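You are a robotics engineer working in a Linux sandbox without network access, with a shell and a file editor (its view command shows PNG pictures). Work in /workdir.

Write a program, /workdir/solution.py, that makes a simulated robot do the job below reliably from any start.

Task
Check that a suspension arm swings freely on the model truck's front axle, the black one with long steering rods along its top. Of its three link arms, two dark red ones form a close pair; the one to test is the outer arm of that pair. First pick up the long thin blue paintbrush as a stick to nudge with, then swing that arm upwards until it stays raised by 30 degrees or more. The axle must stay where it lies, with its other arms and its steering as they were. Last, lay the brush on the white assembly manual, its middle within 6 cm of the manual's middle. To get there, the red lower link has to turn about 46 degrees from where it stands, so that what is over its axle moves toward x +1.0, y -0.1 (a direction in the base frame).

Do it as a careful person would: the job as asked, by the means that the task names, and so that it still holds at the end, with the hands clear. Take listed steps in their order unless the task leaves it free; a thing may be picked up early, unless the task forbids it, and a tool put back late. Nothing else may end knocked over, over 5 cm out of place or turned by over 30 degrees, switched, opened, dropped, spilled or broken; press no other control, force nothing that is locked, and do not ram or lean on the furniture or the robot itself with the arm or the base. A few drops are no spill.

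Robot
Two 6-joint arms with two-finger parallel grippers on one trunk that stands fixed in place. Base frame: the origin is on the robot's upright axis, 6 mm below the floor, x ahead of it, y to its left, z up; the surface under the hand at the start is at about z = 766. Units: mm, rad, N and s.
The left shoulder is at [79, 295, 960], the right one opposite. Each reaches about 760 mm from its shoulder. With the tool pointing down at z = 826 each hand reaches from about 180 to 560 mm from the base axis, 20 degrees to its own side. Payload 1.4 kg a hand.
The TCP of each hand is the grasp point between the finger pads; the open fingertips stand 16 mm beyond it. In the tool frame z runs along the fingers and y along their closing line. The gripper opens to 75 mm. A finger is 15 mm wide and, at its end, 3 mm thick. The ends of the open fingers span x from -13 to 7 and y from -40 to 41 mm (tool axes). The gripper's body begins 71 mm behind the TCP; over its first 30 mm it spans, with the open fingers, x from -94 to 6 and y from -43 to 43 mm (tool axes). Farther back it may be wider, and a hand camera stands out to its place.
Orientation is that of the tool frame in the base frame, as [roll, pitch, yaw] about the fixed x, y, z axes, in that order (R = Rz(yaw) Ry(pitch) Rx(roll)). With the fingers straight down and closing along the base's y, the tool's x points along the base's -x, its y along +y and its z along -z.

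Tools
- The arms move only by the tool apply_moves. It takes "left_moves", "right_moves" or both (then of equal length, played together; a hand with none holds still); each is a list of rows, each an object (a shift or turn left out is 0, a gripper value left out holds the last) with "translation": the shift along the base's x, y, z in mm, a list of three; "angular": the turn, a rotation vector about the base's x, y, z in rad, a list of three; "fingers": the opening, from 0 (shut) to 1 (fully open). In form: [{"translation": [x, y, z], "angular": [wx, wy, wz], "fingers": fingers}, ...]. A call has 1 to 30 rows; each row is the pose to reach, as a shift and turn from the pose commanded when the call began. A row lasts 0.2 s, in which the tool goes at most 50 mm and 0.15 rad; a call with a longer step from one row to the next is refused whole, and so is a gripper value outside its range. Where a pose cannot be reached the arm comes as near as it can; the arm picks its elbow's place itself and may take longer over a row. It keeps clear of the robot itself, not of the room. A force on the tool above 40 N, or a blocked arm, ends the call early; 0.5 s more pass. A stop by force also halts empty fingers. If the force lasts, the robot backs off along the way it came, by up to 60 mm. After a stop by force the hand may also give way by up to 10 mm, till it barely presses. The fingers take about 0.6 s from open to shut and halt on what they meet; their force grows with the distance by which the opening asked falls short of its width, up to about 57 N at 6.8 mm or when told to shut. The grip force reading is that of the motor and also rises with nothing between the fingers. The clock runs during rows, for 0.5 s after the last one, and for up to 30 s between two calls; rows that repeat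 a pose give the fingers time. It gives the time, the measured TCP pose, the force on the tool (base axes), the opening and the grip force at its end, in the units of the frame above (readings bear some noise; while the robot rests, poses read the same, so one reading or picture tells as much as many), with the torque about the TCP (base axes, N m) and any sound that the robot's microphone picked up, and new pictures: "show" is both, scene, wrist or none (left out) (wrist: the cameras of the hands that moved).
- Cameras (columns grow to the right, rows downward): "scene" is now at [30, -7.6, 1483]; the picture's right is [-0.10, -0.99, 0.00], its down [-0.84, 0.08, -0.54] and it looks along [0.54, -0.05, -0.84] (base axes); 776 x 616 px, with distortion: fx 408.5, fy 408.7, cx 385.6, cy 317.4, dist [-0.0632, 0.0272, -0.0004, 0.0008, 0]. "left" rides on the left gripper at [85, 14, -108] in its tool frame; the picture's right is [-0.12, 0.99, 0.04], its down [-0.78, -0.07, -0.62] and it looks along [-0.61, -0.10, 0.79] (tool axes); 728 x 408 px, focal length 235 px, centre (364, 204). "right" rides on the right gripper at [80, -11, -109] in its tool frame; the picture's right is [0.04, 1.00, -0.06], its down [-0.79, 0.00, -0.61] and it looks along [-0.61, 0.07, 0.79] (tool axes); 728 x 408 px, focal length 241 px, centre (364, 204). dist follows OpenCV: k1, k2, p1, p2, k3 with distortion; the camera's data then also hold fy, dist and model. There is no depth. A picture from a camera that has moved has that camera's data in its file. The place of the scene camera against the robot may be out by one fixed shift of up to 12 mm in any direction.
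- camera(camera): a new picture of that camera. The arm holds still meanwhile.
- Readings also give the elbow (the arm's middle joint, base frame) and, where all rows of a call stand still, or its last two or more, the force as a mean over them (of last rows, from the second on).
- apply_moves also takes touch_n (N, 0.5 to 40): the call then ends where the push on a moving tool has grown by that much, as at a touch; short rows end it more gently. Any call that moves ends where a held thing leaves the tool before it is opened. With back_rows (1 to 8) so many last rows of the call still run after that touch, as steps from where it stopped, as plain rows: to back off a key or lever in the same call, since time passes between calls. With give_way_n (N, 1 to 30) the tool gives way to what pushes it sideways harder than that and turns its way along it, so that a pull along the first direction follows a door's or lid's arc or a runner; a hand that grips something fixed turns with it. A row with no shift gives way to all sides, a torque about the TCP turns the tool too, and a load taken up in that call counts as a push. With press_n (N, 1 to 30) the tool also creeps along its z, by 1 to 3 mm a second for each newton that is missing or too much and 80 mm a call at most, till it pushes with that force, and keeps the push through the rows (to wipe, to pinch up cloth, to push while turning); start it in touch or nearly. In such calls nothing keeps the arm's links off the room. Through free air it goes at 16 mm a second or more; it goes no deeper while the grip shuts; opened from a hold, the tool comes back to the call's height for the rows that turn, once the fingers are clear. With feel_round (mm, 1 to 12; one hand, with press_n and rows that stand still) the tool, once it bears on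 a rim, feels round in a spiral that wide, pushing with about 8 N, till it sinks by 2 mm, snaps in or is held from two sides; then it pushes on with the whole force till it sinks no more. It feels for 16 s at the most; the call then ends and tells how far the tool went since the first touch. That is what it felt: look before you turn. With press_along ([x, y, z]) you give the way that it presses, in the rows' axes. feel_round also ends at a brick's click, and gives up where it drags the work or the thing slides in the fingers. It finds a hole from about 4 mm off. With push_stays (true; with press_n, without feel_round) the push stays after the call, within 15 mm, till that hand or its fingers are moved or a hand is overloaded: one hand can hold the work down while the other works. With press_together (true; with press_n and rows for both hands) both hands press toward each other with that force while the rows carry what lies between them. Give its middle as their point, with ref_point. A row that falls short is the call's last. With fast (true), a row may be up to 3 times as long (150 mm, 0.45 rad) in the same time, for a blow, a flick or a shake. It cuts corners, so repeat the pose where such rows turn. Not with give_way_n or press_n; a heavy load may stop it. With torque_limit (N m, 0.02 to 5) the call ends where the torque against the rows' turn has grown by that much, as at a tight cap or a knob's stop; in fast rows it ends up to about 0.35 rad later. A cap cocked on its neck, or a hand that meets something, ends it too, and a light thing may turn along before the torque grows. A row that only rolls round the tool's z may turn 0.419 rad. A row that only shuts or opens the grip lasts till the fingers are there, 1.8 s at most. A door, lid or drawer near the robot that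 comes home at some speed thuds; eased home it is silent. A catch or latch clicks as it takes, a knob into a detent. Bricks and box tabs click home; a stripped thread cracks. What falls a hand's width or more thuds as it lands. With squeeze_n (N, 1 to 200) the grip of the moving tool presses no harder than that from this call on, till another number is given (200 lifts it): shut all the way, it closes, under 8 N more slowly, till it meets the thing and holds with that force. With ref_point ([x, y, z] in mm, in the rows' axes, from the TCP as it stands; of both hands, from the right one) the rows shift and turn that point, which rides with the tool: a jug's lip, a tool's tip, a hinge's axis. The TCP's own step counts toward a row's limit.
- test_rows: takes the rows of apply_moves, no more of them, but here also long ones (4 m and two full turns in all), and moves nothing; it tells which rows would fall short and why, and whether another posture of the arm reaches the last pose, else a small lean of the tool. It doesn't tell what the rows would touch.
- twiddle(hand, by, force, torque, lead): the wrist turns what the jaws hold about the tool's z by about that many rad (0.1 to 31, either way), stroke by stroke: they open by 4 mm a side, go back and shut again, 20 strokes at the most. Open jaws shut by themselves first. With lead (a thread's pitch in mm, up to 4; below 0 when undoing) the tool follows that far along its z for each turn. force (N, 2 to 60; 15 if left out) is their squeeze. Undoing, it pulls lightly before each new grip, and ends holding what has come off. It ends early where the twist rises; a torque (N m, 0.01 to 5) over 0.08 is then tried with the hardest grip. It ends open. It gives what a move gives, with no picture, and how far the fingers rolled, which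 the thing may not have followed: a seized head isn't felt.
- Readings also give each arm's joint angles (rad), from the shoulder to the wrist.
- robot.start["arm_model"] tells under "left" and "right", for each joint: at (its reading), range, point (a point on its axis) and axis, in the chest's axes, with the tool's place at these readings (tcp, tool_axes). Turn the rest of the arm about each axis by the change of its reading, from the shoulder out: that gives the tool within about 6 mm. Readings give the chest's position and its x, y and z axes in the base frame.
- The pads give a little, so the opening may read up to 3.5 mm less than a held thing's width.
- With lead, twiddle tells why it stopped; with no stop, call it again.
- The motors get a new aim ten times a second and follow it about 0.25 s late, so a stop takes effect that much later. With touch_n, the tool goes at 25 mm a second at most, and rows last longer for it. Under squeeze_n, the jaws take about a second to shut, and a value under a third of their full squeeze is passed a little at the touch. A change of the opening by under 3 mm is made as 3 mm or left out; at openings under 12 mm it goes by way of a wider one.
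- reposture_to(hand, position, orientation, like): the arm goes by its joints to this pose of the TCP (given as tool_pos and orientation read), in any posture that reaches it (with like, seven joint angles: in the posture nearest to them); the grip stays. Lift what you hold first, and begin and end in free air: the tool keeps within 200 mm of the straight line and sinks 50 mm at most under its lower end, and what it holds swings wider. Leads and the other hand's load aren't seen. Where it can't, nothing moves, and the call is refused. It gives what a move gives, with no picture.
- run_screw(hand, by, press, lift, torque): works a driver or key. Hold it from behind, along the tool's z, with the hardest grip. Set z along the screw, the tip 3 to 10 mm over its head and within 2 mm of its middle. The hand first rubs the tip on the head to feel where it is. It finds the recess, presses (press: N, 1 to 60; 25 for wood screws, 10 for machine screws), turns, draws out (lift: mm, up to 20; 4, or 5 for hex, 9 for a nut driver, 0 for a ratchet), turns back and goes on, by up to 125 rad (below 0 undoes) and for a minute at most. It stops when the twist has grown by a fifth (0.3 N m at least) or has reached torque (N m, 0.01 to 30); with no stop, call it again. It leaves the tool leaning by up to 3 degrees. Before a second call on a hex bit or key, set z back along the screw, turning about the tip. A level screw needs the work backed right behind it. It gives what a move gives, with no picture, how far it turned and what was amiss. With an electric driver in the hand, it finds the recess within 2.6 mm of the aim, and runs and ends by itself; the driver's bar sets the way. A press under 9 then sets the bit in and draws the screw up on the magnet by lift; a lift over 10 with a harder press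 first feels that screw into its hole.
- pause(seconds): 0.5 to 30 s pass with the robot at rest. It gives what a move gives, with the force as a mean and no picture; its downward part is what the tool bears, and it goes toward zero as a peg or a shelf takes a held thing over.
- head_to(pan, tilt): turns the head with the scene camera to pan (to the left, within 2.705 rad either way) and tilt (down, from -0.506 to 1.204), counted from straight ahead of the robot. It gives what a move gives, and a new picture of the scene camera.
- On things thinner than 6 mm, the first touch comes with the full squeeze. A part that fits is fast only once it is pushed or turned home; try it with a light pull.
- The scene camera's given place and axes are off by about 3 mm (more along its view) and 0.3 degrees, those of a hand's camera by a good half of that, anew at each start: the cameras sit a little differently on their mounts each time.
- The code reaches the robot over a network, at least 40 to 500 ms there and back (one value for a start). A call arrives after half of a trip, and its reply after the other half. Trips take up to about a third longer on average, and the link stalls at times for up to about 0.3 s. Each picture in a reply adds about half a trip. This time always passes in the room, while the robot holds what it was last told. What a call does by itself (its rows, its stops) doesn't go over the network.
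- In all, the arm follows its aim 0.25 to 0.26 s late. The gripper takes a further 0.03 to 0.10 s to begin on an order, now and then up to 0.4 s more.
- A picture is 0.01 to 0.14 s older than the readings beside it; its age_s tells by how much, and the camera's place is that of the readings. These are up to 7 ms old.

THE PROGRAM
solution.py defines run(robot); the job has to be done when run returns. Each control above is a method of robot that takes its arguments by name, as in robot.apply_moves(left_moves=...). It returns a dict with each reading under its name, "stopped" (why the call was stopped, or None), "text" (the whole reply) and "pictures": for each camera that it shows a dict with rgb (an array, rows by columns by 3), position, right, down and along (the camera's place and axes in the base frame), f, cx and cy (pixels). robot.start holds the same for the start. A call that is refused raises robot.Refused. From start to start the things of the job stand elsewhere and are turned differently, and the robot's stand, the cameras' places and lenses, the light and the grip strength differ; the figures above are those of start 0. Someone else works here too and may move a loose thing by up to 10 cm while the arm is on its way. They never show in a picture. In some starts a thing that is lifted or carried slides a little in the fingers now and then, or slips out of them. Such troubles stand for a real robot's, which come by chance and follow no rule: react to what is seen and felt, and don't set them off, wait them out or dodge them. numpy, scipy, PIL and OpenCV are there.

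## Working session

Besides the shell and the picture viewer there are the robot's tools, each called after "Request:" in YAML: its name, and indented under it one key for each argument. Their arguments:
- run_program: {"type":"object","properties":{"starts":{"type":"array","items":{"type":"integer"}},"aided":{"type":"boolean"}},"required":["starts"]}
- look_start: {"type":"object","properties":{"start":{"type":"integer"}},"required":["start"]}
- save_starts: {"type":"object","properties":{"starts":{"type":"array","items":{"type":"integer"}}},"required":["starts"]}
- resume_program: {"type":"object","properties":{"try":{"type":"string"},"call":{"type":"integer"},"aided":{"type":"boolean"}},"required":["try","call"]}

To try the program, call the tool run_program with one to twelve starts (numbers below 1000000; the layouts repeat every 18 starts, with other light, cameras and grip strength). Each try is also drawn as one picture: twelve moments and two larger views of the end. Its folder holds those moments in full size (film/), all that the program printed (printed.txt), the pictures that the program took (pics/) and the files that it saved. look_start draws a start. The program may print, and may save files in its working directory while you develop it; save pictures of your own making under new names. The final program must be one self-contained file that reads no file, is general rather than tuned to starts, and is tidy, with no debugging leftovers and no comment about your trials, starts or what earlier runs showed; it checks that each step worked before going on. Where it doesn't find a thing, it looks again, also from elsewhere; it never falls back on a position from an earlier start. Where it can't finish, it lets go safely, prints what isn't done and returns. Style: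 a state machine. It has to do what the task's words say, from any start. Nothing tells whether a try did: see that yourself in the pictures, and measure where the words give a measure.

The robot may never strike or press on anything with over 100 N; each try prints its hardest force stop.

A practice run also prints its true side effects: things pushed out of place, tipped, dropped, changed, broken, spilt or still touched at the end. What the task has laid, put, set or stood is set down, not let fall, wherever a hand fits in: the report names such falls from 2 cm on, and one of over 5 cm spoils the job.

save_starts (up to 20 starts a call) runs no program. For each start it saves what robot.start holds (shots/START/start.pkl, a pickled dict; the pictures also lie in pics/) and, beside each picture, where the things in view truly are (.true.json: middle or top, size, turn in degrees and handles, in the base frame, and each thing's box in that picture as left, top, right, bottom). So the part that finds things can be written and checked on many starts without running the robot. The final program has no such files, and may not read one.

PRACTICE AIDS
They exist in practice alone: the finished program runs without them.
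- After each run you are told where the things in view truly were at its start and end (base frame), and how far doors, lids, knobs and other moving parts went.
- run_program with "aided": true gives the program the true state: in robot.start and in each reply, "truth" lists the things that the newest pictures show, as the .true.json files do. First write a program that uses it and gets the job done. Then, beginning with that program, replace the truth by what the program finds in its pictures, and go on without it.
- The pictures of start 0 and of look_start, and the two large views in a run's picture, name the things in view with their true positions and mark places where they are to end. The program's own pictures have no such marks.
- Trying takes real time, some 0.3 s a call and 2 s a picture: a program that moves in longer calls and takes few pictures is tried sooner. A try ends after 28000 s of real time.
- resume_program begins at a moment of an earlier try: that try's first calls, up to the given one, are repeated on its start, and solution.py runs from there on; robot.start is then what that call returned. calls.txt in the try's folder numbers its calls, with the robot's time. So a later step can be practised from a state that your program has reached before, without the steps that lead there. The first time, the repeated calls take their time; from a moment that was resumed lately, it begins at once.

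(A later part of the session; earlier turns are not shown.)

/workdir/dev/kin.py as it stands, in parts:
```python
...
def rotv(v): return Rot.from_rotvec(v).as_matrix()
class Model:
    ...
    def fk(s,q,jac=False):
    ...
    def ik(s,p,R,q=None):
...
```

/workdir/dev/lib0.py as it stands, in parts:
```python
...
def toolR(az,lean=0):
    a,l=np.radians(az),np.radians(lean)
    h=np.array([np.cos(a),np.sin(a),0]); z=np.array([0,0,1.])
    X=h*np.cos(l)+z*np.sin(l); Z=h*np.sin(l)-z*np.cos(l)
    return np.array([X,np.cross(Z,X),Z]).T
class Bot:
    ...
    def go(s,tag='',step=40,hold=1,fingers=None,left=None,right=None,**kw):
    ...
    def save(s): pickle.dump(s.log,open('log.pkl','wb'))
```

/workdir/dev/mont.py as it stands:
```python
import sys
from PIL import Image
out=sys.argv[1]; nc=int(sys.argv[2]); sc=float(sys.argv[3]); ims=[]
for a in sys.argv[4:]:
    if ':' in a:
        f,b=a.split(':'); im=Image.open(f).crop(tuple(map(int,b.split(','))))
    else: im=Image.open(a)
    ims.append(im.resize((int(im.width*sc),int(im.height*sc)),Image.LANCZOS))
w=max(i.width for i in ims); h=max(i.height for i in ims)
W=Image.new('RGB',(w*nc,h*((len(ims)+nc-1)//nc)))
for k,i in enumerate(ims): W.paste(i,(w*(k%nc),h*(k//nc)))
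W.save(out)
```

View /workdir/pics/a.png

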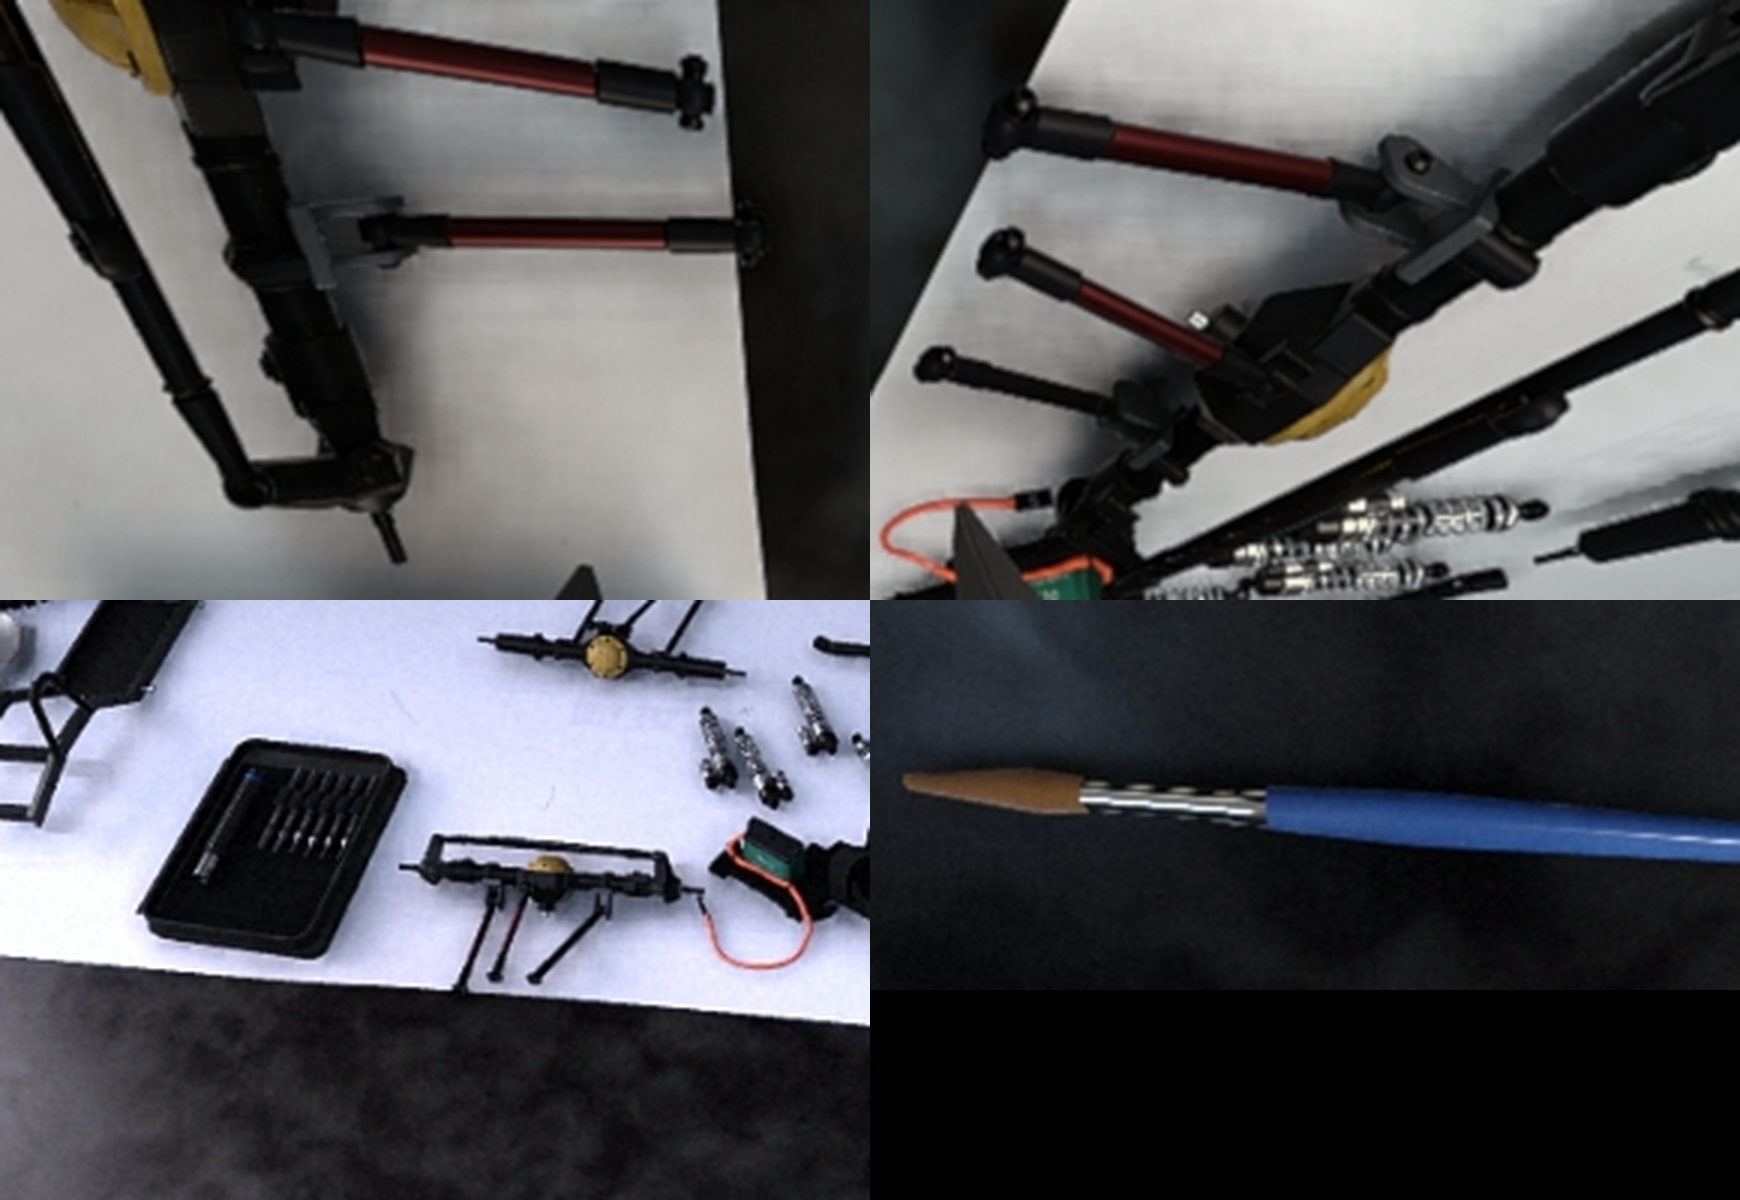

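```bash
cd /workdir; cat dev/lib0.py > solution.py; cat >> solution.py <<'E'
def run(robot):
    b=Bot(robot)
    r=b.go('park',left=((260,470,980),toolR(200)),right=((260,-470,980),toolR(160)))
    B=b.T['grease brush']; c=np.array(B['centre']); z0=B['foot_top_z'][0]
    az=B['yaw']+180; h=np.array([np.cos(np.radians(az)),np.sin(np.radians(az)),0])
    g=c+h*(112-62); g[2]=z0+16
    R=toolR(az,10)
    b.go('via',left=((300,150,930),toolR(150)),fingers=0.5)
    b.go('above',left=(g+[0,0,70],R),show='wrist')
    b.go('near',left=(g+[0,0,20],R),show='wrist')
    for dz in range(16,-24,-4):
        r=b.go('dn%d'%dz,left=(g+[0,0,dz],R),hold=2)
        if r['left_contact_force'][2]>14: break
    b.go('shut',left=b.cmd['left'],fingers=0,hold=3,show='both')
    print(b.T['grease brush'])
    b.go('lift',left=(g+[0,0,30],R),step=15,show='both')
    print(b.T['grease brush'])
    b.save()
    print(' '*3000)
E
```

```text
(no output)
```

Request:
run_program:
  starts: [0]
  aided: true

```text
start 0: the program ran to its end; ended at 28 s after 16 calls; force stops 0; side effects: none; picture: runs/003_start0/film.png
truly, at the start (base frame, mm): grease brush middle [238.0, -121.0, 771.0], turned -77.0 degrees; red lower link middle [503.0, 267.0, 774.0], turned to -0.8 degrees (shut 0.0, open 53.0); assembly manual middle [487.0, -194.0, 769.0], turned -97.0 degrees; link bracket middle [495.0, -39.0, 771.0], turned 5.0 degrees; manual page middle [487.0, -194.0, 772.0], its own corners [[362.0, -71.0, 773.0], [336.0, -284.0, 772.0], [612.0, -317.0, 772.0], [638.0, -104.0, 773.0]], 100% lying open; loop strap length middle [557.0, 3.0, 823.0], turned to -0.0 degrees (shut 0.0, open 75.0); loop strap length middle [555.0, 8.0, 818.0], turned to -0.0 degrees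 (shut 0.0, open 75.0); red upper link middle [505.0, 241.0, 784.0], turned to -0.6 degrees (shut 0.0, open 55.0); front lower link middle [503.0, 205.0, 781.0], turned to -0.6 degrees (shut 0.0, open 45.0); loop strap length middle [553.0, 11.0, 809.0], turned to -0.1 degrees (shut 0.0, open 75.0); loop strap length middle [552.0, 12.0, 798.0], turned to -0.1 degrees (shut 0.0, open 75.0); loop strap length middle [551.0, 11.0, 786.0], turned to -0.0 degrees (shut 0.0, open 75.0); servo lead middle [520.0, 65.0, 771.0]; hook strap middle [605.0, -23.0, 845.0], turned to -0.0 degrees (shut 0.0, open 75.0); hook strap length middle [599.0, -21.0, 829.0], turned to -0.0 degrees (shut 0.0, open 75.0); drag link middle [569.0, 197.0, 815.0], turned to 0.4 degrees (shut 0.0, open -70.0)
truly, at the end (base frame, mm): grease brush middle [267.0, -62.0, 771.0], turned -73.0 degrees; red lower link middle [503.0, 267.0, 774.0], turned to -0.8 degrees (shut 0.0, open 53.0); assembly manual middle [487.0, -194.0, 769.0], turned -97.0 degrees; link bracket middle [495.0, -39.0, 771.0], turned 5.0 degrees; manual page middle [487.0, -194.0, 772.0], its own corners [[362.0, -71.0, 773.0], [336.0, -284.0, 772.0], [612.0, -317.0, 772.0], [638.0, -104.0, 773.0]], 100% lying open; radio transmitter middle [409.0, -701.0, 874.0], turned -66.0 degrees; servo lead middle [520.0, 65.0, 771.0]; receiver box middle [464.0, -559.0, 792.0], turned -69.0 degrees; steering wheel middle [381.0, -744.0, 913.0], turned to -0.0 degrees (shut 0.0, open 35.0); loop strap length middle [551.0, 11.0, 786.0], turned to -0.0 degrees (shut 0.0, open 75.0); loop strap length middle [553.0, 11.0, 809.0], turned to -0.1 degrees (shut 0.0, open 75.0); loop strap length middle [555.0, 8.0, 818.0], turned to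 -0.0 degrees (shut 0.0, open 75.0); loop strap middle [561.0, -27.0, 812.0], turned to -0.0 degrees (shut 0.0, open 75.0); loop strap length middle [557.0, 3.0, 823.0], turned to -0.0 degrees (shut 0.0, open 75.0); loop strap length middle [560.0, -15.0, 819.0], turned to -0.0 degrees (shut 0.0, open 75.0); loop strap length middle [559.0, -5.0, 823.0], turned to -0.0 degrees (shut 0.0, open 75.0)
truly, parts that move: red lower link turns from 0 (shut) to 53 (open) degrees: -0.8 at the start, -0.8 to -0.8 on the way, -0.8 at the end; loop strap length turns from 0 (shut) to 75 (open) degrees: -0 at the start, -0 to -0 on the way, -0 at the end; loop strap length turns from 0 (shut) to 75 (open) degrees: -0 at the start, -0 to -0 on the way, -0 at the end; red upper link turns from 0 (shut) to 55 (open) degrees: -0.6 at the start, -0.6 to -0.6 on the way, -0.6 at the end; front lower link turns from 0 (shut) to 45 (open) degrees: -0.6 at the start, -0.6 to -0.6 on the way, -0.6 at the end; loop strap length turns from 0 (shut) to 75 (open) degrees: -0.1 at the start, -0.1 to -0.1 on the way, -0.1 at the end; loop strap length turns from 0 (shut) to 75 (open) degrees: -0.1 at the start, -0.1 to -0.1 on the way, -0.1 at the end; loop strap length turns from 0 (shut) to 75 (open) degrees: -0 at the start, -0 to -0 on the way, -0 at the end
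```

```bash
cd /workdir; R=$(ls -d runs/* | tail -1); echo $R; grep -v '^ *$' $R/printed.txt; python3 dev/mont.py pics/a.png 2 1 $(ls $R/pics/*left.png | tail -n +2)
```

```text
runs/003_start0
park left t 2.9 pos [257.9 468.1 979.4] err [-2.1 -1.9 -0.6] [0.17 0.12 0.2 ] F [-1.9, -1.6, -0.5] w 74.9 None
park right t 2.9 pos [ 259.1 -467.2  979.9] err [-0.9  2.8 -0.1] [-0.43 -0.09 -0.2 ] F [-2.6, 1.7, -1.6] w 74.9 None
via left t 5.7 pos [298.  150.1 932.1] err [-2.   0.1  2.1] [-0.26 -0.05 -0.11] F [-2.4, 2.1, 0.2] w 38.0 None
above left t 8.0 pos [226.5 -74.5 855.5] err [-0.25 -2.22  3.5 ] [-0.78 -0.09  0.32] F [0.4, 0.8, -0.4] w 38.0 None
near left t 9.6 pos [225.8 -75.6 809.1] err [-0.95 -3.32  7.1 ] [-0.89 -0.11  0.32] F [-0.2, -0.6, 0.9] w 38.0 None
dn16 left t 11.1 pos [226.1 -75.7 805.1] err [-0.65 -3.42  7.1 ] [-0.89 -0.11  0.32] F [-0.8, 0.6, 1.3] w 38.0 None
dn12 left t 12.5 pos [226.1 -75.7 800.4] err [-0.65 -3.42  6.4 ] [-0.78 -0.09  0.32] F [-0.2, -0.1, 0.7] w 38.0 None
dn8 left t 13.9 pos [226.2 -75.8 796.8] err [-0.55 -3.52  6.8 ] [-0.89 -0.11  0.32] F [-0.6, 0.9, 1.5] w 38.0 None
dn4 left t 15.2 pos [226.2 -75.9 791.9] err [-0.55 -3.62  5.9 ] [-0.78 -0.09  0.32] F [-0.8, 1.3, 1.5] w 38.0 None
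dn0 left t 16.6 pos [226.4 -76.  788.2] err [-0.35 -3.72  6.2 ] [-0.89 -0.11  0.2 ] F [-0.9, -0.2, 1.1] w 38.0 None
dn-4 left t 18.0 pos [226.2 -75.6 786.9] err [-0.55 -3.32  8.9 ] [-0.78 -0.09  0.2 ] F [0.1, 0.3, 3.0] w 38.0 None
dn-8 left t 19.4 pos [226.1 -75.8 786.7] err [-0.65 -3.52 12.7 ] [-0.78 -0.09  0.2 ] F [-0.1, -1.3, 4.8] w 38.0 None
dn-12 left t 20.8 pos [226.2 -76.  786.4] err [-0.55 -3.72 16.4 ] [-0.89 -0.11  0.2 ] F [0.3, -2.8, 4.8] w 38.0 None
dn-16 left t 22.2 pos [226.1 -76.5 786. ] err [-0.65 -4.22 20.  ] [-0.87 -0.17  0.2 ] F [-0.1, -0.6, 6.6] w 38.0 None
dn-20 left t 23.6 pos [226.1 -76.8 785.7] err [-0.65 -4.52 23.7 ] [-0.99 -0.19  0.2 ] F [0.3, -1.6, 8.2] w 38.0 None
shut left t 25.4 pos [229.9 -76.6 785.6] err [ 3.15 -4.32 23.6 ] [-0.82 -0.92 -0.22] F [-2.0, 2.6, 7.4] w 0.0 None
{'name': 'grease brush', 'centre': [267.0, -62.0, 771.0], 'size': [225.0, 9.0, 10.0], 'yaw': -73.0, 'tilt': 36, 'foot_top_z': [764.0, 778.0]}
lift left t 27.5 pos [227.  -69.6 804.6] err [ 0.25  2.68 -7.4 ] [ 1.02  0.03 -0.25] F [0.9, -2.1, -1.4] w 0.0 None
{'name': 'grease brush', 'centre': [267.0, -62.0, 771.0], 'size': [225.0, 9.0, 10.0], 'yaw': -73.0, 'tilt': 36, 'foot_top_z': [764.0, 778.0]}
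```

View /workdir/pics/a.png

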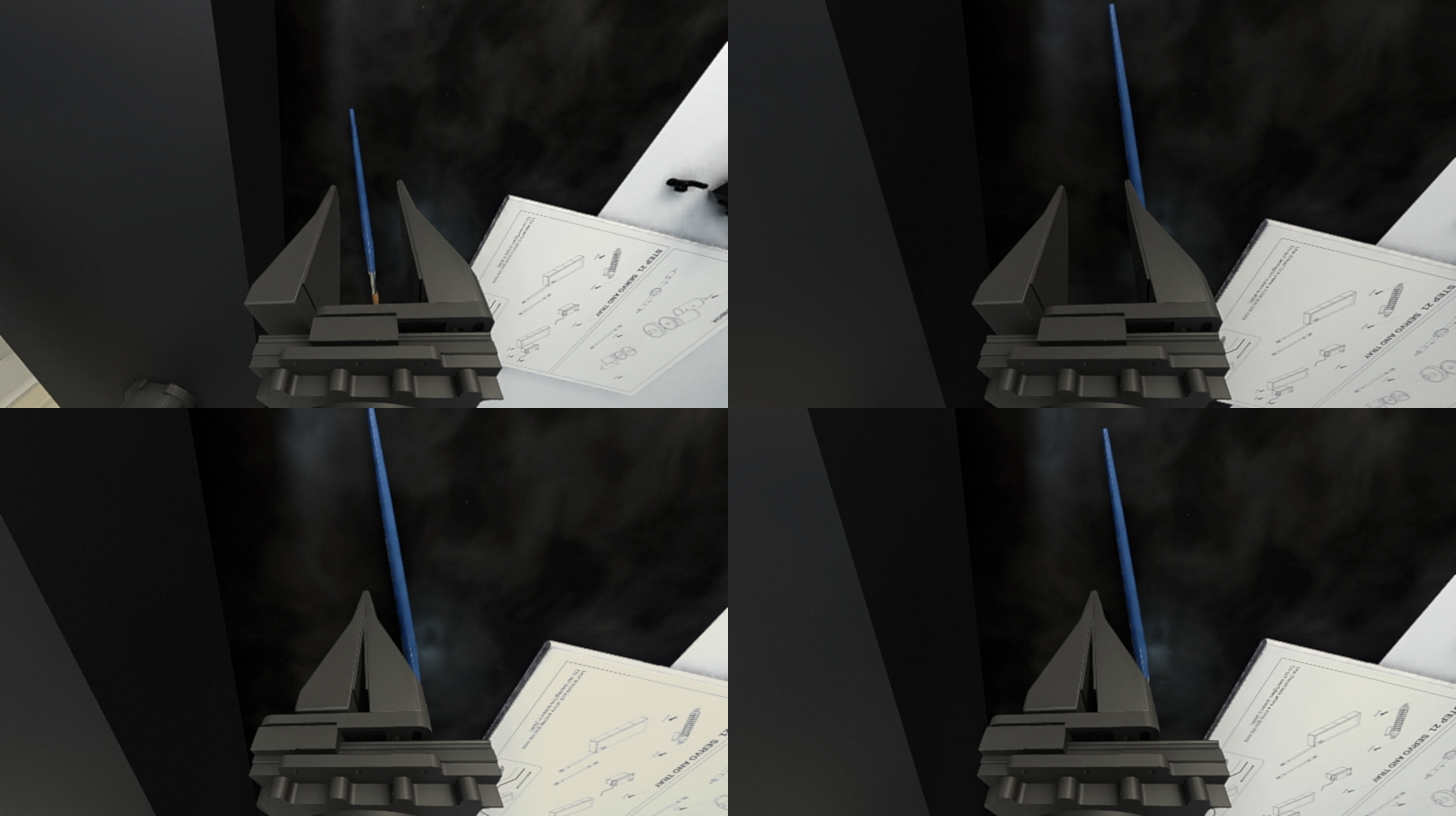

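```bash
cd /workdir; cat > dev/an1.py <<'E'
import sys,pickle,re; sys.path.insert(0,'dev')
from kin import *
np.set_printoptions(precision=1,suppress=True,linewidth=160)
for run in sys.argv[1:]:
    L=pickle.load(open(run+'/log.pkl','rb')); d=L[0][1]
    M={h:Model(d['arm_model'][h],np.array([0,0,960.])) for h in ('left','right')}
    lines=[l for l in open(run+'/printed.txt') if ' err ' in l]
    for l in lines:
        tag,h=l.split()[:2]; r=[x for t,x in L if t==tag][0]
        a=re.findall(r'\[([^\]]*)\]',l); e=np.array(a[1].split(),float); w=np.radians(np.array(a[2].split(),float))
        q=np.array(r[h+'_joint angles']); p,R=M[h].fk(q)
        pm=np.array(r[h+'_tool_pos']); Rm=Rot.from_euler('xyz',r[h+'_orientation']).as_matrix()
        qc,err=M[h].ik(pm-e,rotv(-w)@Rm,q)
        print(tag,h,'fk-read',p-pm,np.degrees(Rot.from_matrix(R@Rm.T).as_rotvec()),'lag mrad',(qc-q)*1000,'q',np.round(q*1000).astype(int))
E
python3 dev/an1.py runs/002_start0 runs/003_start0
```

```text
park left fk-read [ 0.1  0.6 -0.1] [0. 0. 0.] lag mrad [ -1.1  11.    0.  -12.8   5.5  -5.2  -5.1] q [-653  110    0 1710 1318 1576 -300]
park right fk-read [ 0.1  0.4 -0.1] [0.  0.1 0. ] lag mrad [-12.1  16.1   0.  -19.1   9.7  -5.2 -17. ] q [-642  105    0 1716 1314 1576 -288]
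a left fk-read [ 0.2 -0.  -0.1] [-0. -0. -0.] lag mrad [  3.1  15.6   0.  -10.2   3.2   3.9   6.7] q [-169  632    0 1318 1183 1567 1398]
b left fk-read [-0.  -0.2 -0. ] [-0.1  0.   0. ] lag mrad [-6.9 16.5  0.   1.4 -4.1  3.8 -7.2] q [-182  721    0 1463  944 1567 1389]
c left fk-read [-0.2  0.2  0.2] [-0.1 -0.   0. ] lag mrad [  2.   -1.2   0.  -17.7   4.6   3.9   4.9] q [-168  649    0 1325 1182 1567 1400]
d left fk-read [-0.  -0.1  0. ] [0. 0. 0.] lag mrad [  3.5 -10.5   0.    4.7  -4.1  -4.2  -3.4] q [ 131  251    0 2213  168 1642  120]
e left fk-read [-0.4 -0.3 -0.3] [-0. -0.  0.] lag mrad [ -1.1  12.6   0.  -12.7   9.6  -1.3  -6.2] q [   40   454     0  1840   691   977 -1306]
up left fk-read [0.2 0.4 0.1] [-0. -0.  0.] lag mrad [-6.1  1.9  0.  -9.7  7.5  1.9  3.9] q [-648  119    0 1707 1316 1569 -309]
f right fk-read [-0.2 -0.1  0.3] [-0.   0.   0.1] lag mrad [  5.6  13.7   0.  -18.5   5.1   6.7   2.8] q [ 702  188    0 2157  796 1564  478]
g right fk-read [ 0.5 -0.1 -0.2] [-0.  -0.1 -0. ] lag mrad [ -2.5  15.4   0.  -18.8   5.    4.8 -11.5] q [ 654  433    0 2077  630 1566  436]
h right fk-read [-0.1 -0.5 -0.2] [-0. -0. -0.] lag mrad [ 6.  -4.5  0.   3.5  4.7 -2.2 10.7] q [ 621   47    0 2414  677 1573 1960]
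park left fk-read [-0.1  0.3 -0. ] [-0.1  0.   0. ] lag mrad [ -1.1   9.    0.  -12.8   2.5  -3.1  -5. ] q [-653  112    0 1710 1321 1574 -300]
park right fk-read [0.6 0.4 0.3] [-0.1 -0.1 -0. ] lag mrad [-10.1  15.1   0.  -15.2   7.7  -5.1 -13.9] q [-644  106    0 1712 1316 1576 -291]
via left fk-read [ 0.1 -0.1  0.2] [-0.1 -0.1  0.1] lag mrad [-1.1 12.9  0.  -5.4 -1.7  3.7 -0.8] q [ 555  213    0 1778 1145 1567   31]
above left fk-read [-0.3 -0.2 -0.2] [ 0. -0. -0.] lag mrad [-1.2  7.9  0.   2.7  2.4  4.3 -5.7] q [1180  981    0  915 1405 1595 -157]
near left fk-read [-0.2 -0.  -0.3] [ 0.1 -0.  -0. ] lag mrad [-3.1 13.   0.   7.7 -6.7  4.4 -7.6] q [1182 1025    0 1018 1257 1595 -155]
dn16 left fk-read [-0.4 -0.2  0.1] [ 0.  -0.1 -0. ] lag mrad [-3.1 13.5  0.   8.5 -7.   4.4 -7.6] q [1182 1030    0 1023 1246 1595 -155]
dn12 left fk-read [ 0.4 -0.1  0.2] [-0.1 -0.1  0.1] lag mrad [-1.2 12.2  0.   8.8 -6.   4.4 -7.7] q [1180 1037    0 1028 1234 1595 -155]
dn8 left fk-read [-0.5 -0.  -0.1] [ 0.1 -0.  -0. ] lag mrad [-3.1 13.   0.   7.1 -6.1  4.4 -7.6] q [1182 1042    0 1035 1223 1595 -155]
dn4 left fk-read [0.4 0.2 0.1] [ 0. -0. -0.] lag mrad [-1.2 10.1  0.   9.7 -6.8  4.4 -5.7] q [1180 1051    0 1037 1213 1595 -157]
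dn0 left fk-read [ 0.3  0.1 -0.4] [ 0.  -0.   0.1] lag mrad [-1.2 11.3  0.   7.2 -3.5  4.4 -5.6] q [1180 1056    0 1044 1199 1595 -157]
dn-4 left fk-read [0.3 0.  0.1] [ 0.  -0.   0.1] lag mrad [ -1.2  15.8   0.   11.2 -13.9   4.3  -5.6] q [1180 1058    0 1044 1199 1595 -157]
dn-8 left fk-read [-0.1 -0.5  0.1] [-0.1 -0.1 -0. ] lag mrad [ -3.2  22.4   0.   14.9 -22.2   4.3  -5.6] q [1182 1058    0 1044 1197 1595 -157]
dn-12 left fk-read [-0.2 -0.4 -0. ] [ 0. -0. -0.] lag mrad [ -3.2  28.    0.   18.4 -31.5   4.4  -5.6] q [1182 1059    0 1044 1196 1595 -157]
dn-16 left fk-read [ 0.1 -0.3  0.2] [-0.1 -0.  -0. ] lag mrad [ -3.2  34.8   0.   21.7 -39.7   4.3  -5.8] q [1182 1059    0 1044 1194 1595 -157]
dn-20 left fk-read [ 0.1 -0.2  0.2] [-0. -0. -0.] lag mrad [ -3.1  42.1   0.   23.3 -47.4   4.5  -5.7] q [1182 1059    0 1045 1192 1595 -157]
shut left fk-read [-0.1 -0.1  0. ] [-0.1 -0.  -0. ] lag mrad [ -1.2  40.1   0.   26.3 -45.4  -9.7   1.4] q [1180 1061    0 1042 1190 1609 -164]
lift left fk-read [0.3 0.1 0.2] [0. 0. 0.] lag mrad [  0.9 -18.7   0.    0.5   1.2  -6.6   3.4] q [1178 1044    0 1009 1278 1606 -166]
```

Request:
save_starts:
  starts: [18,19,20,21,22,23,24,25,26,27,28,29,30,31,32,33,34,35,36,37]

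```text
shots/18: start.pkl, pics/000_scene.true.json, pics/000_right.true.json, pics/000_left.true.json
shots/19: start.pkl, pics/000_scene.true.json, pics/000_right.true.json, pics/000_left.true.json
shots/20: start.pkl, pics/000_scene.true.json, pics/000_right.true.json, pics/000_left.true.json
shots/21: start.pkl, pics/000_scene.true.json, pics/000_right.true.json, pics/000_left.true.json
shots/22: start.pkl, pics/000_scene.true.json, pics/000_right.true.json, pics/000_left.true.json
shots/23: start.pkl, pics/000_scene.true.json, pics/000_right.true.json, pics/000_left.true.json
shots/24: start.pkl, pics/000_scene.true.json, pics/000_right.true.json, pics/000_left.true.json
shots/25: start.pkl, pics/000_scene.true.json, pics/000_right.true.json, pics/000_left.true.json
shots/26: start.pkl, pics/000_scene.true.json, pics/000_right.true.json, pics/000_left.true.json
shots/27: start.pkl, pics/000_scene.true.json, pics/000_right.true.json, pics/000_left.true.json
shots/28: start.pkl, pics/000_scene.true.json, pics/000_right.true.json, pics/000_left.true.json
shots/29: start.pkl, pics/000_scene.true.json, pics/000_right.true.json, pics/000_left.true.json
shots/30: start.pkl, pics/000_scene.true.json, pics/000_right.true.json, pics/000_left.true.json
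shots/31: start.pkl, pics/000_scene.true.json, pics/000_right.true.json, pics/000_left.true.json
shots/32: start.pkl, pics/000_scene.true.json, pics/000_right.true.json, pics/000_left.true.json
shots/33: start.pkl, pics/000_scene.true.json, pics/000_right.true.json, pics/000_left.true.json
shots/34: start.pkl, pics/000_scene.true.json, pics/000_right.true.json, pics/000_left.true.json
shots/35: start.pkl, pics/000_scene.true.json, pics/000_right.true.json, pics/000_left.true.json
shots/36: start.pkl, pics/000_scene.true.json, pics/000_right.true.json, pics/000_left.true.json
shots/37: start.pkl, pics/000_scene.true.json, pics/000_right.true.json, pics/000_left.true.json
```

Request:
save_starts:
  starts: [38,39,40,41,42,43,44,45,46,47,48,49,50,51,52,53,54,55,56,57]

```text
shots/38: start.pkl, pics/000_scene.true.json, pics/000_right.true.json, pics/000_left.true.json
shots/39: start.pkl, pics/000_scene.true.json, pics/000_right.true.json, pics/000_left.true.json
shots/40: start.pkl, pics/000_scene.true.json, pics/000_right.true.json, pics/000_left.true.json
shots/41: start.pkl, pics/000_scene.true.json, pics/000_right.true.json, pics/000_left.true.json
shots/42: start.pkl, pics/000_scene.true.json, pics/000_right.true.json, pics/000_left.true.json
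shots/43: start.pkl, pics/000_scene.true.json, pics/000_right.true.json, pics/000_left.true.json
shots/44: start.pkl, pics/000_scene.true.json, pics/000_right.true.json, pics/000_left.true.json
shots/45: start.pkl, pics/000_scene.true.json, pics/000_right.true.json, pics/000_left.true.json
shots/46: start.pkl, pics/000_scene.true.json, pics/000_right.true.json, pics/000_left.true.json
shots/47: start.pkl, pics/000_scene.true.json, pics/000_right.true.json, pics/000_left.true.json
shots/48: start.pkl, pics/000_scene.true.json, pics/000_right.true.json, pics/000_left.true.json
shots/49: start.pkl, pics/000_scene.true.json, pics/000_right.true.json, pics/000_left.true.json
shots/50: start.pkl, pics/000_scene.true.json, pics/000_right.true.json, pics/000_left.true.json
shots/51: start.pkl, pics/000_scene.true.json, pics/000_right.true.json, pics/000_left.true.json
shots/52: start.pkl, pics/000_scene.true.json, pics/000_right.true.json, pics/000_left.true.json
shots/53: start.pkl, pics/000_scene.true.json, pics/000_right.true.json, pics/000_left.true.json
shots/54: start.pkl, pics/000_scene.true.json, pics/000_right.true.json, pics/000_left.true.json
shots/55: start.pkl, pics/000_scene.true.json, pics/000_right.true.json, pics/000_left.true.json
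shots/56: start.pkl, pics/000_scene.true.json, pics/000_right.true.json, pics/000_left.true.json
shots/57: start.pkl, pics/000_scene.true.json, pics/000_right.true.json, pics/000_left.true.json
```

```bash
cd /workdir; cat > dev/data.py <<'E'
import json,pickle,numpy as np
def shot(s):
    d=pickle.load(open(f'/workdir/shots/{s}/start.pkl','rb')); T={}
    for c in ['left','right','scene']:
        for t in json.load(open(f'/workdir/shots/{s}/pics/000_{c}.true.json'))['things']: T[t['name']]=t
    return d,T
E
python3 - <<'E'
import sys; sys.path.insert(0,'dev')
from data import *
for l in range(18):
  for s in range(l,58,18):
    d,T=shot(s); B=T['grease brush']; M=T['assembly manual']; L=T['red lower link']; C=T.get('tool case')
    i=lambda v:[int(x) for x in v]
    print(s,i(B['centre']),int(B['size'][0]),int(B['yaw']),'|',i(M['centre'][:2]),int(M['size'][0]),int(M['yaw']),'|',i(L['pivot'][:2]),L['axis'][0],round(np.linalg.norm(np.subtract(L['pivot'],L['centre']))),L['now'],'|',C and (i(np.subtract(C['centre'],L['pivot'])[:2]),int(C['yaw'])))
E
```

```text
0 [238, -121, 771] 225 -77 | [487, -194] 216 -97 | [554, 259] 0.1 52 -0.8 | None
18 [238, -121, 771] 225 -77 | [487, -194] 216 -97 | [554, 259] 0.1 52 -0.8 | None
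36 [238, -121, 771] 225 -77 | [487, -194] 216 -97 | [554, 259] 0.1 50 -0.8 | None
54 [238, -121, 771] 225 -77 | [487, -194] 216 -97 | [554, 259] 0.1 52 -0.8 | None
1 [280, -164, 764] 225 -98 | [418, -288] 216 175 | [525, 218] 0.09 52 -0.8 | None
19 [280, -164, 764] 225 -98 | [418, -288] 216 175 | [525, 218] 0.09 52 -0.8 | None
37 [280, -164, 764] 225 -98 | [418, -288] 216 175 | [525, 218] 0.09 52 -0.8 | None
55 [280, -164, 764] 225 -98 | [418, -288] 216 175 | [525, 218] 0.09 52 -0.8 | ([3, 239], -73)
2 [254, 111, 762] 225 -111 | [464, -162] 216 1 | [475, 330] -0.1 51 -0.8 | ([-59, 128], -76)
20 [254, 111, 762] 225 -111 | [464, -162] 216 1 | [475, 330] -0.1 51 -0.8 | ([-59, 128], -76)
38 [254, 111, 762] 225 -111 | [464, -162] 216 1 | [475, 330] -0.1 51 -0.8 | ([-59, 128], -76)
56 [254, 111, 762] 225 -111 | [464, -162] 216 1 | [475, 330] -0.1 51 -0.8 | None
3 [226, 38, 767] 225 84 | [537, -153] 216 -172 | [512, 346] -0.01 51 -0.8 | ([42, 156], -79)
21 [226, 38, 767] 225 84 | [537, -153] 216 -172 | [512, 346] -0.01 51 -0.8 | None
39 [226, 38, 767] 225 84 | [537, -153] 216 -172 | [512, 346] -0.01 51 -0.8 | None
57 [226, 38, 767] 225 84 | [537, -153] 216 -172 | [512, 346] -0.01 51 -0.8 | None
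4 [369, 27, 763] 225 116 | [472, -293] 216 95 | [545, 184] 0.11 52 -0.8 | ([15, 165], -52)
22 [369, 27, 763] 225 116 | [472, -293] 216 95 | [545, 184] 0.11 52 -0.8 | None
40 [369, 27, 763] 225 116 | [472, -293] 216 95 | [545, 184] 0.11 52 -0.8 | ([15, 165], -52)
5 [259, -84, 760] 225 -127 | [534, -255] 216 85 | [556, 249] 0.12 52 -0.8 | None
23 [259, -83, 760] 225 -127 | [534, -255] 216 85 | [556, 249] 0.12 52 -0.8 | None
41 [259, -84, 760] 225 -127 | [534, -255] 216 85 | [556, 249] 0.12 52 -0.8 | None
6 [351, 73, 760] 225 26 | [582, -114] 216 -175 | [497, 373] -0.11 51 -0.8 | None
24 [351, 73, 760] 225 26 | [582, -114] 216 -175 | [497, 373] -0.11 51 -0.8 | ([0, 229], -94)
42 [351, 73, 760] 225 26 | [582, -114] 216 -175 | [497, 373] -0.11 51 -0.8 | None
7 [183, 44, 757] 225 113 | [537, -230] 216 86 | [544, 275] 0.09 51 -0.8 | None
25 [183, 44, 757] 225 113 | [537, -230] 216 86 | [544, 275] 0.09 51 -0.8 | None
43 [183, 44, 757] 225 113 | [537, -230] 216 86 | [544, 275] 0.09 51 -0.8 | None
8 [284, 146, 759] 225 -90 | [488, -201] 216 -107 | [531, 294] 0.04 51 -0.8 | None
26 [284, 146, 759] 225 -90 | [488, -201] 216 -107 | [531, 294] 0.04 51 -0.8 | None
44 [284, 146, 759] 225 -91 | [488, -201] 216 -107 | [531, 294] 0.04 51 -0.8 | None
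9 [351, -34, 773] 225 -99 | [547, -231] 216 -4 | [543, 253] 0.01 51 -0.8 | None
27 [351, -34, 773] 225 -99 | [547, -231] 216 -4 | [543, 253] 0.01 51 -0.8 | None
45 [351, -34, 773] 225 -99 | [547, -231] 216 -4 | [543, 253] 0.01 51 -0.8 | None
10 [349, 65, 774] 225 140 | [558, -195] 216 98 | [511, 301] -0.11 51 -0.8 | None
28 [349, 65, 774] 225 140 | [558, -195] 216 98 | [511, 301] -0.11 51 -0.8 | ([-19, 157], -50)
46 [349, 65, 774] 225 140 | [558, -195] 216 98 | [511, 301] -0.11 51 -0.8 | None
11 [342, -108, 773] 225 -123 | [581, -216] 216 95 | [511, 284] -0.06 51 -1.1 | None
29 [342, -108, 773] 225 -123 | [581, -216] 216 95 | [511, 284] -0.06 51 -1.1 | None
47 [342, -108, 773] 225 -123 | [581, -216] 216 95 | [511, 284] -0.06 51 -1.1 | None
12 [305, 2, 765] 225 176 | [460, -185] 216 -81 | [487, 310] -0.02 51 -0.8 | ([24, 218], -142)
30 [305, 2, 765] 225 176 | [460, -185] 216 -81 | [487, 310] -0.02 51 -0.8 | None
48 [305, 2, 765] 225 176 | [460, -185] 216 -81 | [487, 310] -0.02 51 -0.8 | None
13 [238, -38, 770] 225 -163 | [456, -276] 216 77 | [518, 244] 0.05 51 -0.8 | ([30, 183], -56)
31 [238, -38, 770] 225 -163 | [456, -276] 216 77 | [518, 244] 0.05 51 -0.8 | None
49 [238, -38, 770] 225 -163 | [456, -276] 216 77 | [518, 244] 0.05 51 -0.8 | None
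14 [238, -77, 762] 225 -99 | [473, -259] 216 -89 | [549, 259] 0.09 51 -0.8 | None
32 [238, -77, 762] 225 -99 | [473, -259] 216 -89 | [549, 259] 0.09 51 -0.8 | ([-39, 138], -50)
50 [238, -77, 762] 225 -99 | [473, -259] 216 -89 | [549, 259] 0.09 51 -0.8 | None
15 [276, 24, 758] 225 82 | [481, -218] 216 -82 | [497, 295] -0.04 51 -0.8 | None
33 [276, 24, 758] 225 82 | [481, -218] 216 -82 | [498, 295] -0.04 52 -0.8 | ([34, 215], -132)
51 [276, 24, 758] 225 82 | [481, -218] 216 -82 | [498, 295] -0.04 52 -0.8 | None
16 [243, 57, 771] 225 -49 | [467, -267] 216 88 | [514, 235] 0.04 51 -0.8 | ([27, 197], -72)
34 [243, 57, 771] 225 -49 | [467, -267] 216 88 | [514, 235] 0.04 51 -0.8 | None
52 [243, 57, 771] 225 -49 | [467, -267] 216 88 | [514, 235] 0.04 51 -0.8 | None
17 [329, -52, 766] 225 -103 | [519, -239] 216 2 | [540, 253] 0.03 51 -0.8 | None
35 [329, -52, 766] 225 -103 | [519, -239] 216 2 | [540, 253] 0.03 51 -0.8 | None
53 [329, -52, 766] 225 -103 | [519, -239] 216 2 | [540, 253] 0.03 51 -0.8 | None
```

```bash
cd /workdir; cat > dev/rect.py <<'E'
import numpy as np, cv2
def project(pic,P):
    d=np.asarray(P,float)-pic['position']; z=d@pic['along']; x=d@pic['right']/z; y=d@pic['down']/z
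    if 'dist' in pic:
        k1,k2,p1,p2,k3=pic['dist']; r=x*x+y*y; g=1+k1*r+k2*r*r+k3*r**3
        x,y=x*g+2*p1*x*y+p2*(r+2*x*x),y*g+p1*(r+2*y*y)+2*p2*x*y
    return np.stack([pic['cx']+pic['f']*x,pic['cy']+pic.get('fy',pic['f'])*y],-1)
def top(pic,x0,x1,y0,y1,z,s=1.):
    X,Y=np.meshgrid(np.arange(x1,x0,-s),np.arange(y1,y0,-s),indexing='ij')
    uv=project(pic,np.stack([X,Y,0*X+z],-1)).astype(np.float32)
    return cv2.remap(pic['rgb'],uv[...,0],uv[...,1],cv2.INTER_CUBIC)
E
python3 - <<'E'
import sys; sys.path.insert(0,'dev')
from data import *; from rect import *
ims=[]
for s in (20,32,28,40,25,26):
    d,T=shot(s); p=T['red lower link']['pivot']
    im=top(d['pictures']['scene'],p[0]-250,p[0]+120,p[1]-200,p[1]+260,p[2]+3)
    C=T.get('tool case')
    if C:
        a=np.radians(C['yaw']); u=np.array([np.cos(a),np.sin(a)]); v=np.array([-u[1],u[0]])
        P=np.array([C['centre'][:2]+u*i*65.5+v*j*89 for i,j in((1,1),(1,-1),(-1,-1),(-1,1))])
        cv2.polylines(im,[np.int32(np.c_[p[1]+260-P[:,1],p[0]+120-P[:,0]])],True,(0,255,0))
    ims.append(im)
cv2.imwrite('pics/a.png',np.vstack([np.hstack(ims[:3]),np.hstack(ims[3:])])[...,::-1])
E
```

```text
(no output)
```

View /workdir/pics/a.png

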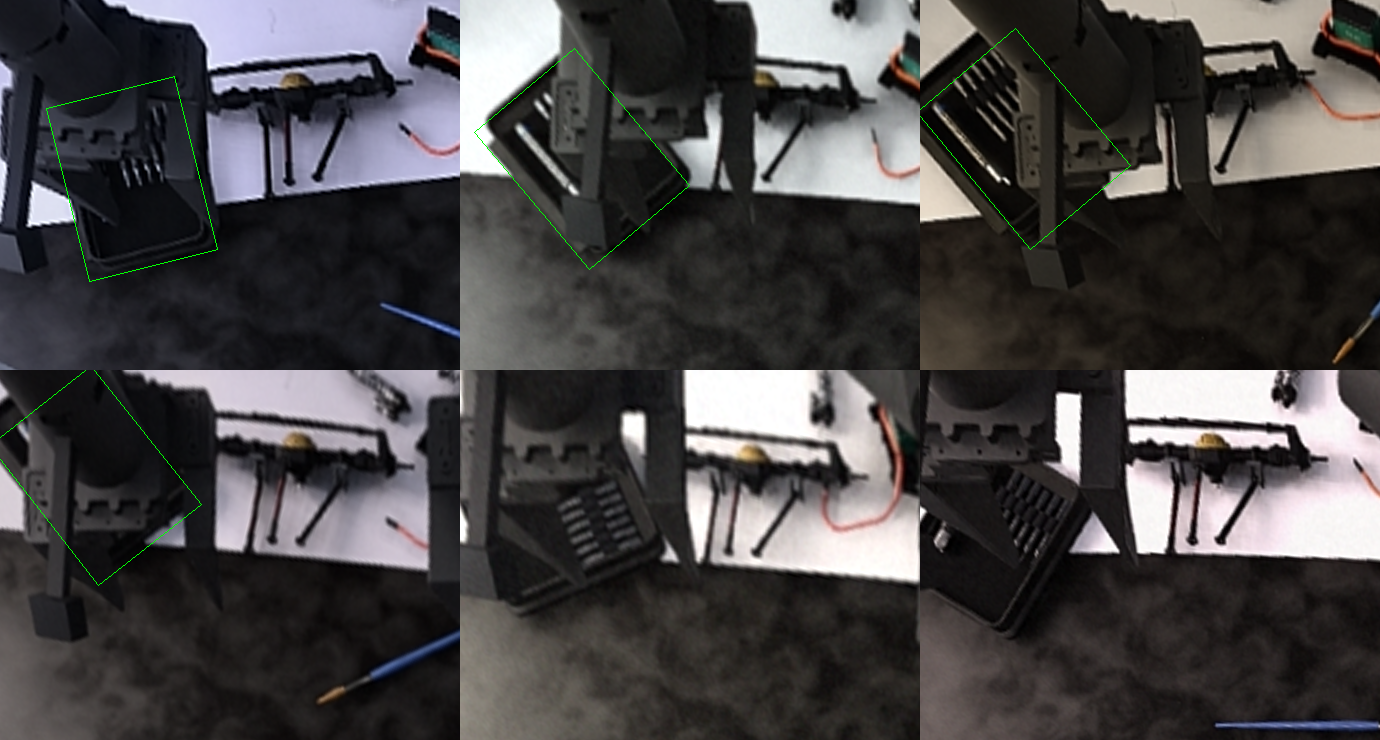

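```bash
cd /workdir; python3 - <<'E'
import sys; sys.path.insert(0,'dev')
from data import *; from rect import *; from kin import *
np.set_printoptions(precision=1,suppress=True,linewidth=160)
A={'left':[],'right':[]}; C=[]
for s in range(58):
    d,T=shot(s)
    for h in A:
        p=np.array(d[h+'_tool_pos']); R=Rot.from_euler('xyz',d[h+'_orientation']).as_matrix(); c=d['pictures'][h]
        al=R.T@c['along']; pit=np.degrees(np.arctan2(-al[0],al[2]))
        A[h].append([*(R.T@(c['position']-p)),pit,np.degrees(al[1]),c['f'],pit-np.degrees(np.arctan(c['cy']/c['f'])),c['rgb'].shape[0],'dist' in c])
    B=T['grease brush']; a=np.radians(B['yaw']); u=np.array([np.cos(a),np.sin(a),0]); v=np.array([-u[1],u[0],0])
    c=d['pictures']['scene']; out=[]
    for t,key in((0,lambda x:x[:,2]-x[:,0]),(92,lambda x:x[:,0]-x[:,2])):
        uv=np.round(project(c,B['centre']+u*t+v*np.arange(-20,20)[:,None])).astype(int); px=c['rgb'][uv[:,1],uv[:,0]].astype(int)
        k=key(px).argmax(); out+=[*px[k],k-20]
    g=c['rgb'].reshape(-1,3); L=T['red lower link']['pivot']
    uv=np.round(project(c,np.array([[x,y,L[2]] for x in range(650,900,10) for y in range(0,250,10)]))).astype(int); px=c['rgb'][uv[:,1],uv[:,0]]
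    C.append(out+list(np.percentile(px,80,axis=0)))
for h in A: print(h,np.min(A[h],0),np.max(A[h],0),np.std(A[h],0),sep='\n')
print(np.array(C,int)[::2])
E
```

```text
left
[  75.3    1.7 -112.1   33.1   -7.4  235.1   -6.9  408.     0. ]
[  89.2   13.4 -105.8   42.1    0.4  296.7    6.7  408.     0. ]
[ 3.3  3.5  1.9  2.8  2.5 19.5  3.5  0.   0. ]
right
[  75.1  -13.  -113.3   32.8   -0.   240.4   -6.3  408.     0. ]
[  88.3   -1.  -107.    42.6    7.5  298.7    7.4  408.     0. ]
[ 3.4  3.6  2.   2.9  2.2 17.3  3.4  0.   0. ]
[[ 72 109 176  -1 150 113  83   1 202 207 242]
 [112 140 199   0 142 108  76  -1 246 242 254]
 [ 92 123 170  -1 134 109  73  -1 196 205 206]
 [122 145 183   5  47  45  46  15 240 241 232]
 [ 70  94 153  -9 130 102  68  -9 189 191 210]
 [ 69 103 167  -5 135 110  70  -7 241 255 255]
 [ 65  87 133  -6 140 105  69  -4 151 146 153]
 [ 80 101 154   7 153 112  71   6 234 218 228]
 [ 60  88 143   0 138 107  71   2 210 207 211]
 [ 58  77 128   3  67  57  45   4 210 209 222]
 [ 92 117 181   2 152 123  95   1 186 186 223]
 [ 65  85 132   0 130  86  48   0 248 223 219]
 [117 139 181   6 182 166 159   7 245 244 242]
 [ 92 106 159  14 150 113  71  14 251 247 248]
 [ 61  86 122 -14 140  97  53 -14 165 160 150]
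 [104 126 180  -6 184 136  74  -5 255 255 250]
 [ 72 105 153  11 136 102  61  10 203 209 211]
 [ 75 111 162   7 160 127  89   8 211 224 223]
 [ 90 123 178   2 161 136  96   2 255 255 255]
 [ 80  99 139  10 130 101  64  10 177 173 175]
 [ 53  71 115 -14 120  91  64 -14 199 191 206]
 [113 134 194  -6 136 133 128  -6 216 208 209]
 [ 66  96 138   4 112  89  57   5 150 163 167]
 [ 74 113 160   2 153 129  93   0 226 246 250]
 [ 44  42  43   0 159 115  73  -1 239 226 231]
 [ 57  90 134   2 123  93  50   1 179 188 179]
 [ 65  93 135   7 109  81  54   5 149 136 136]
 [ 83 105 144  -2 113  85  67  -1 229 206 210]
 [119 145 180   4 147 110  69   5 255 255 240]]
```

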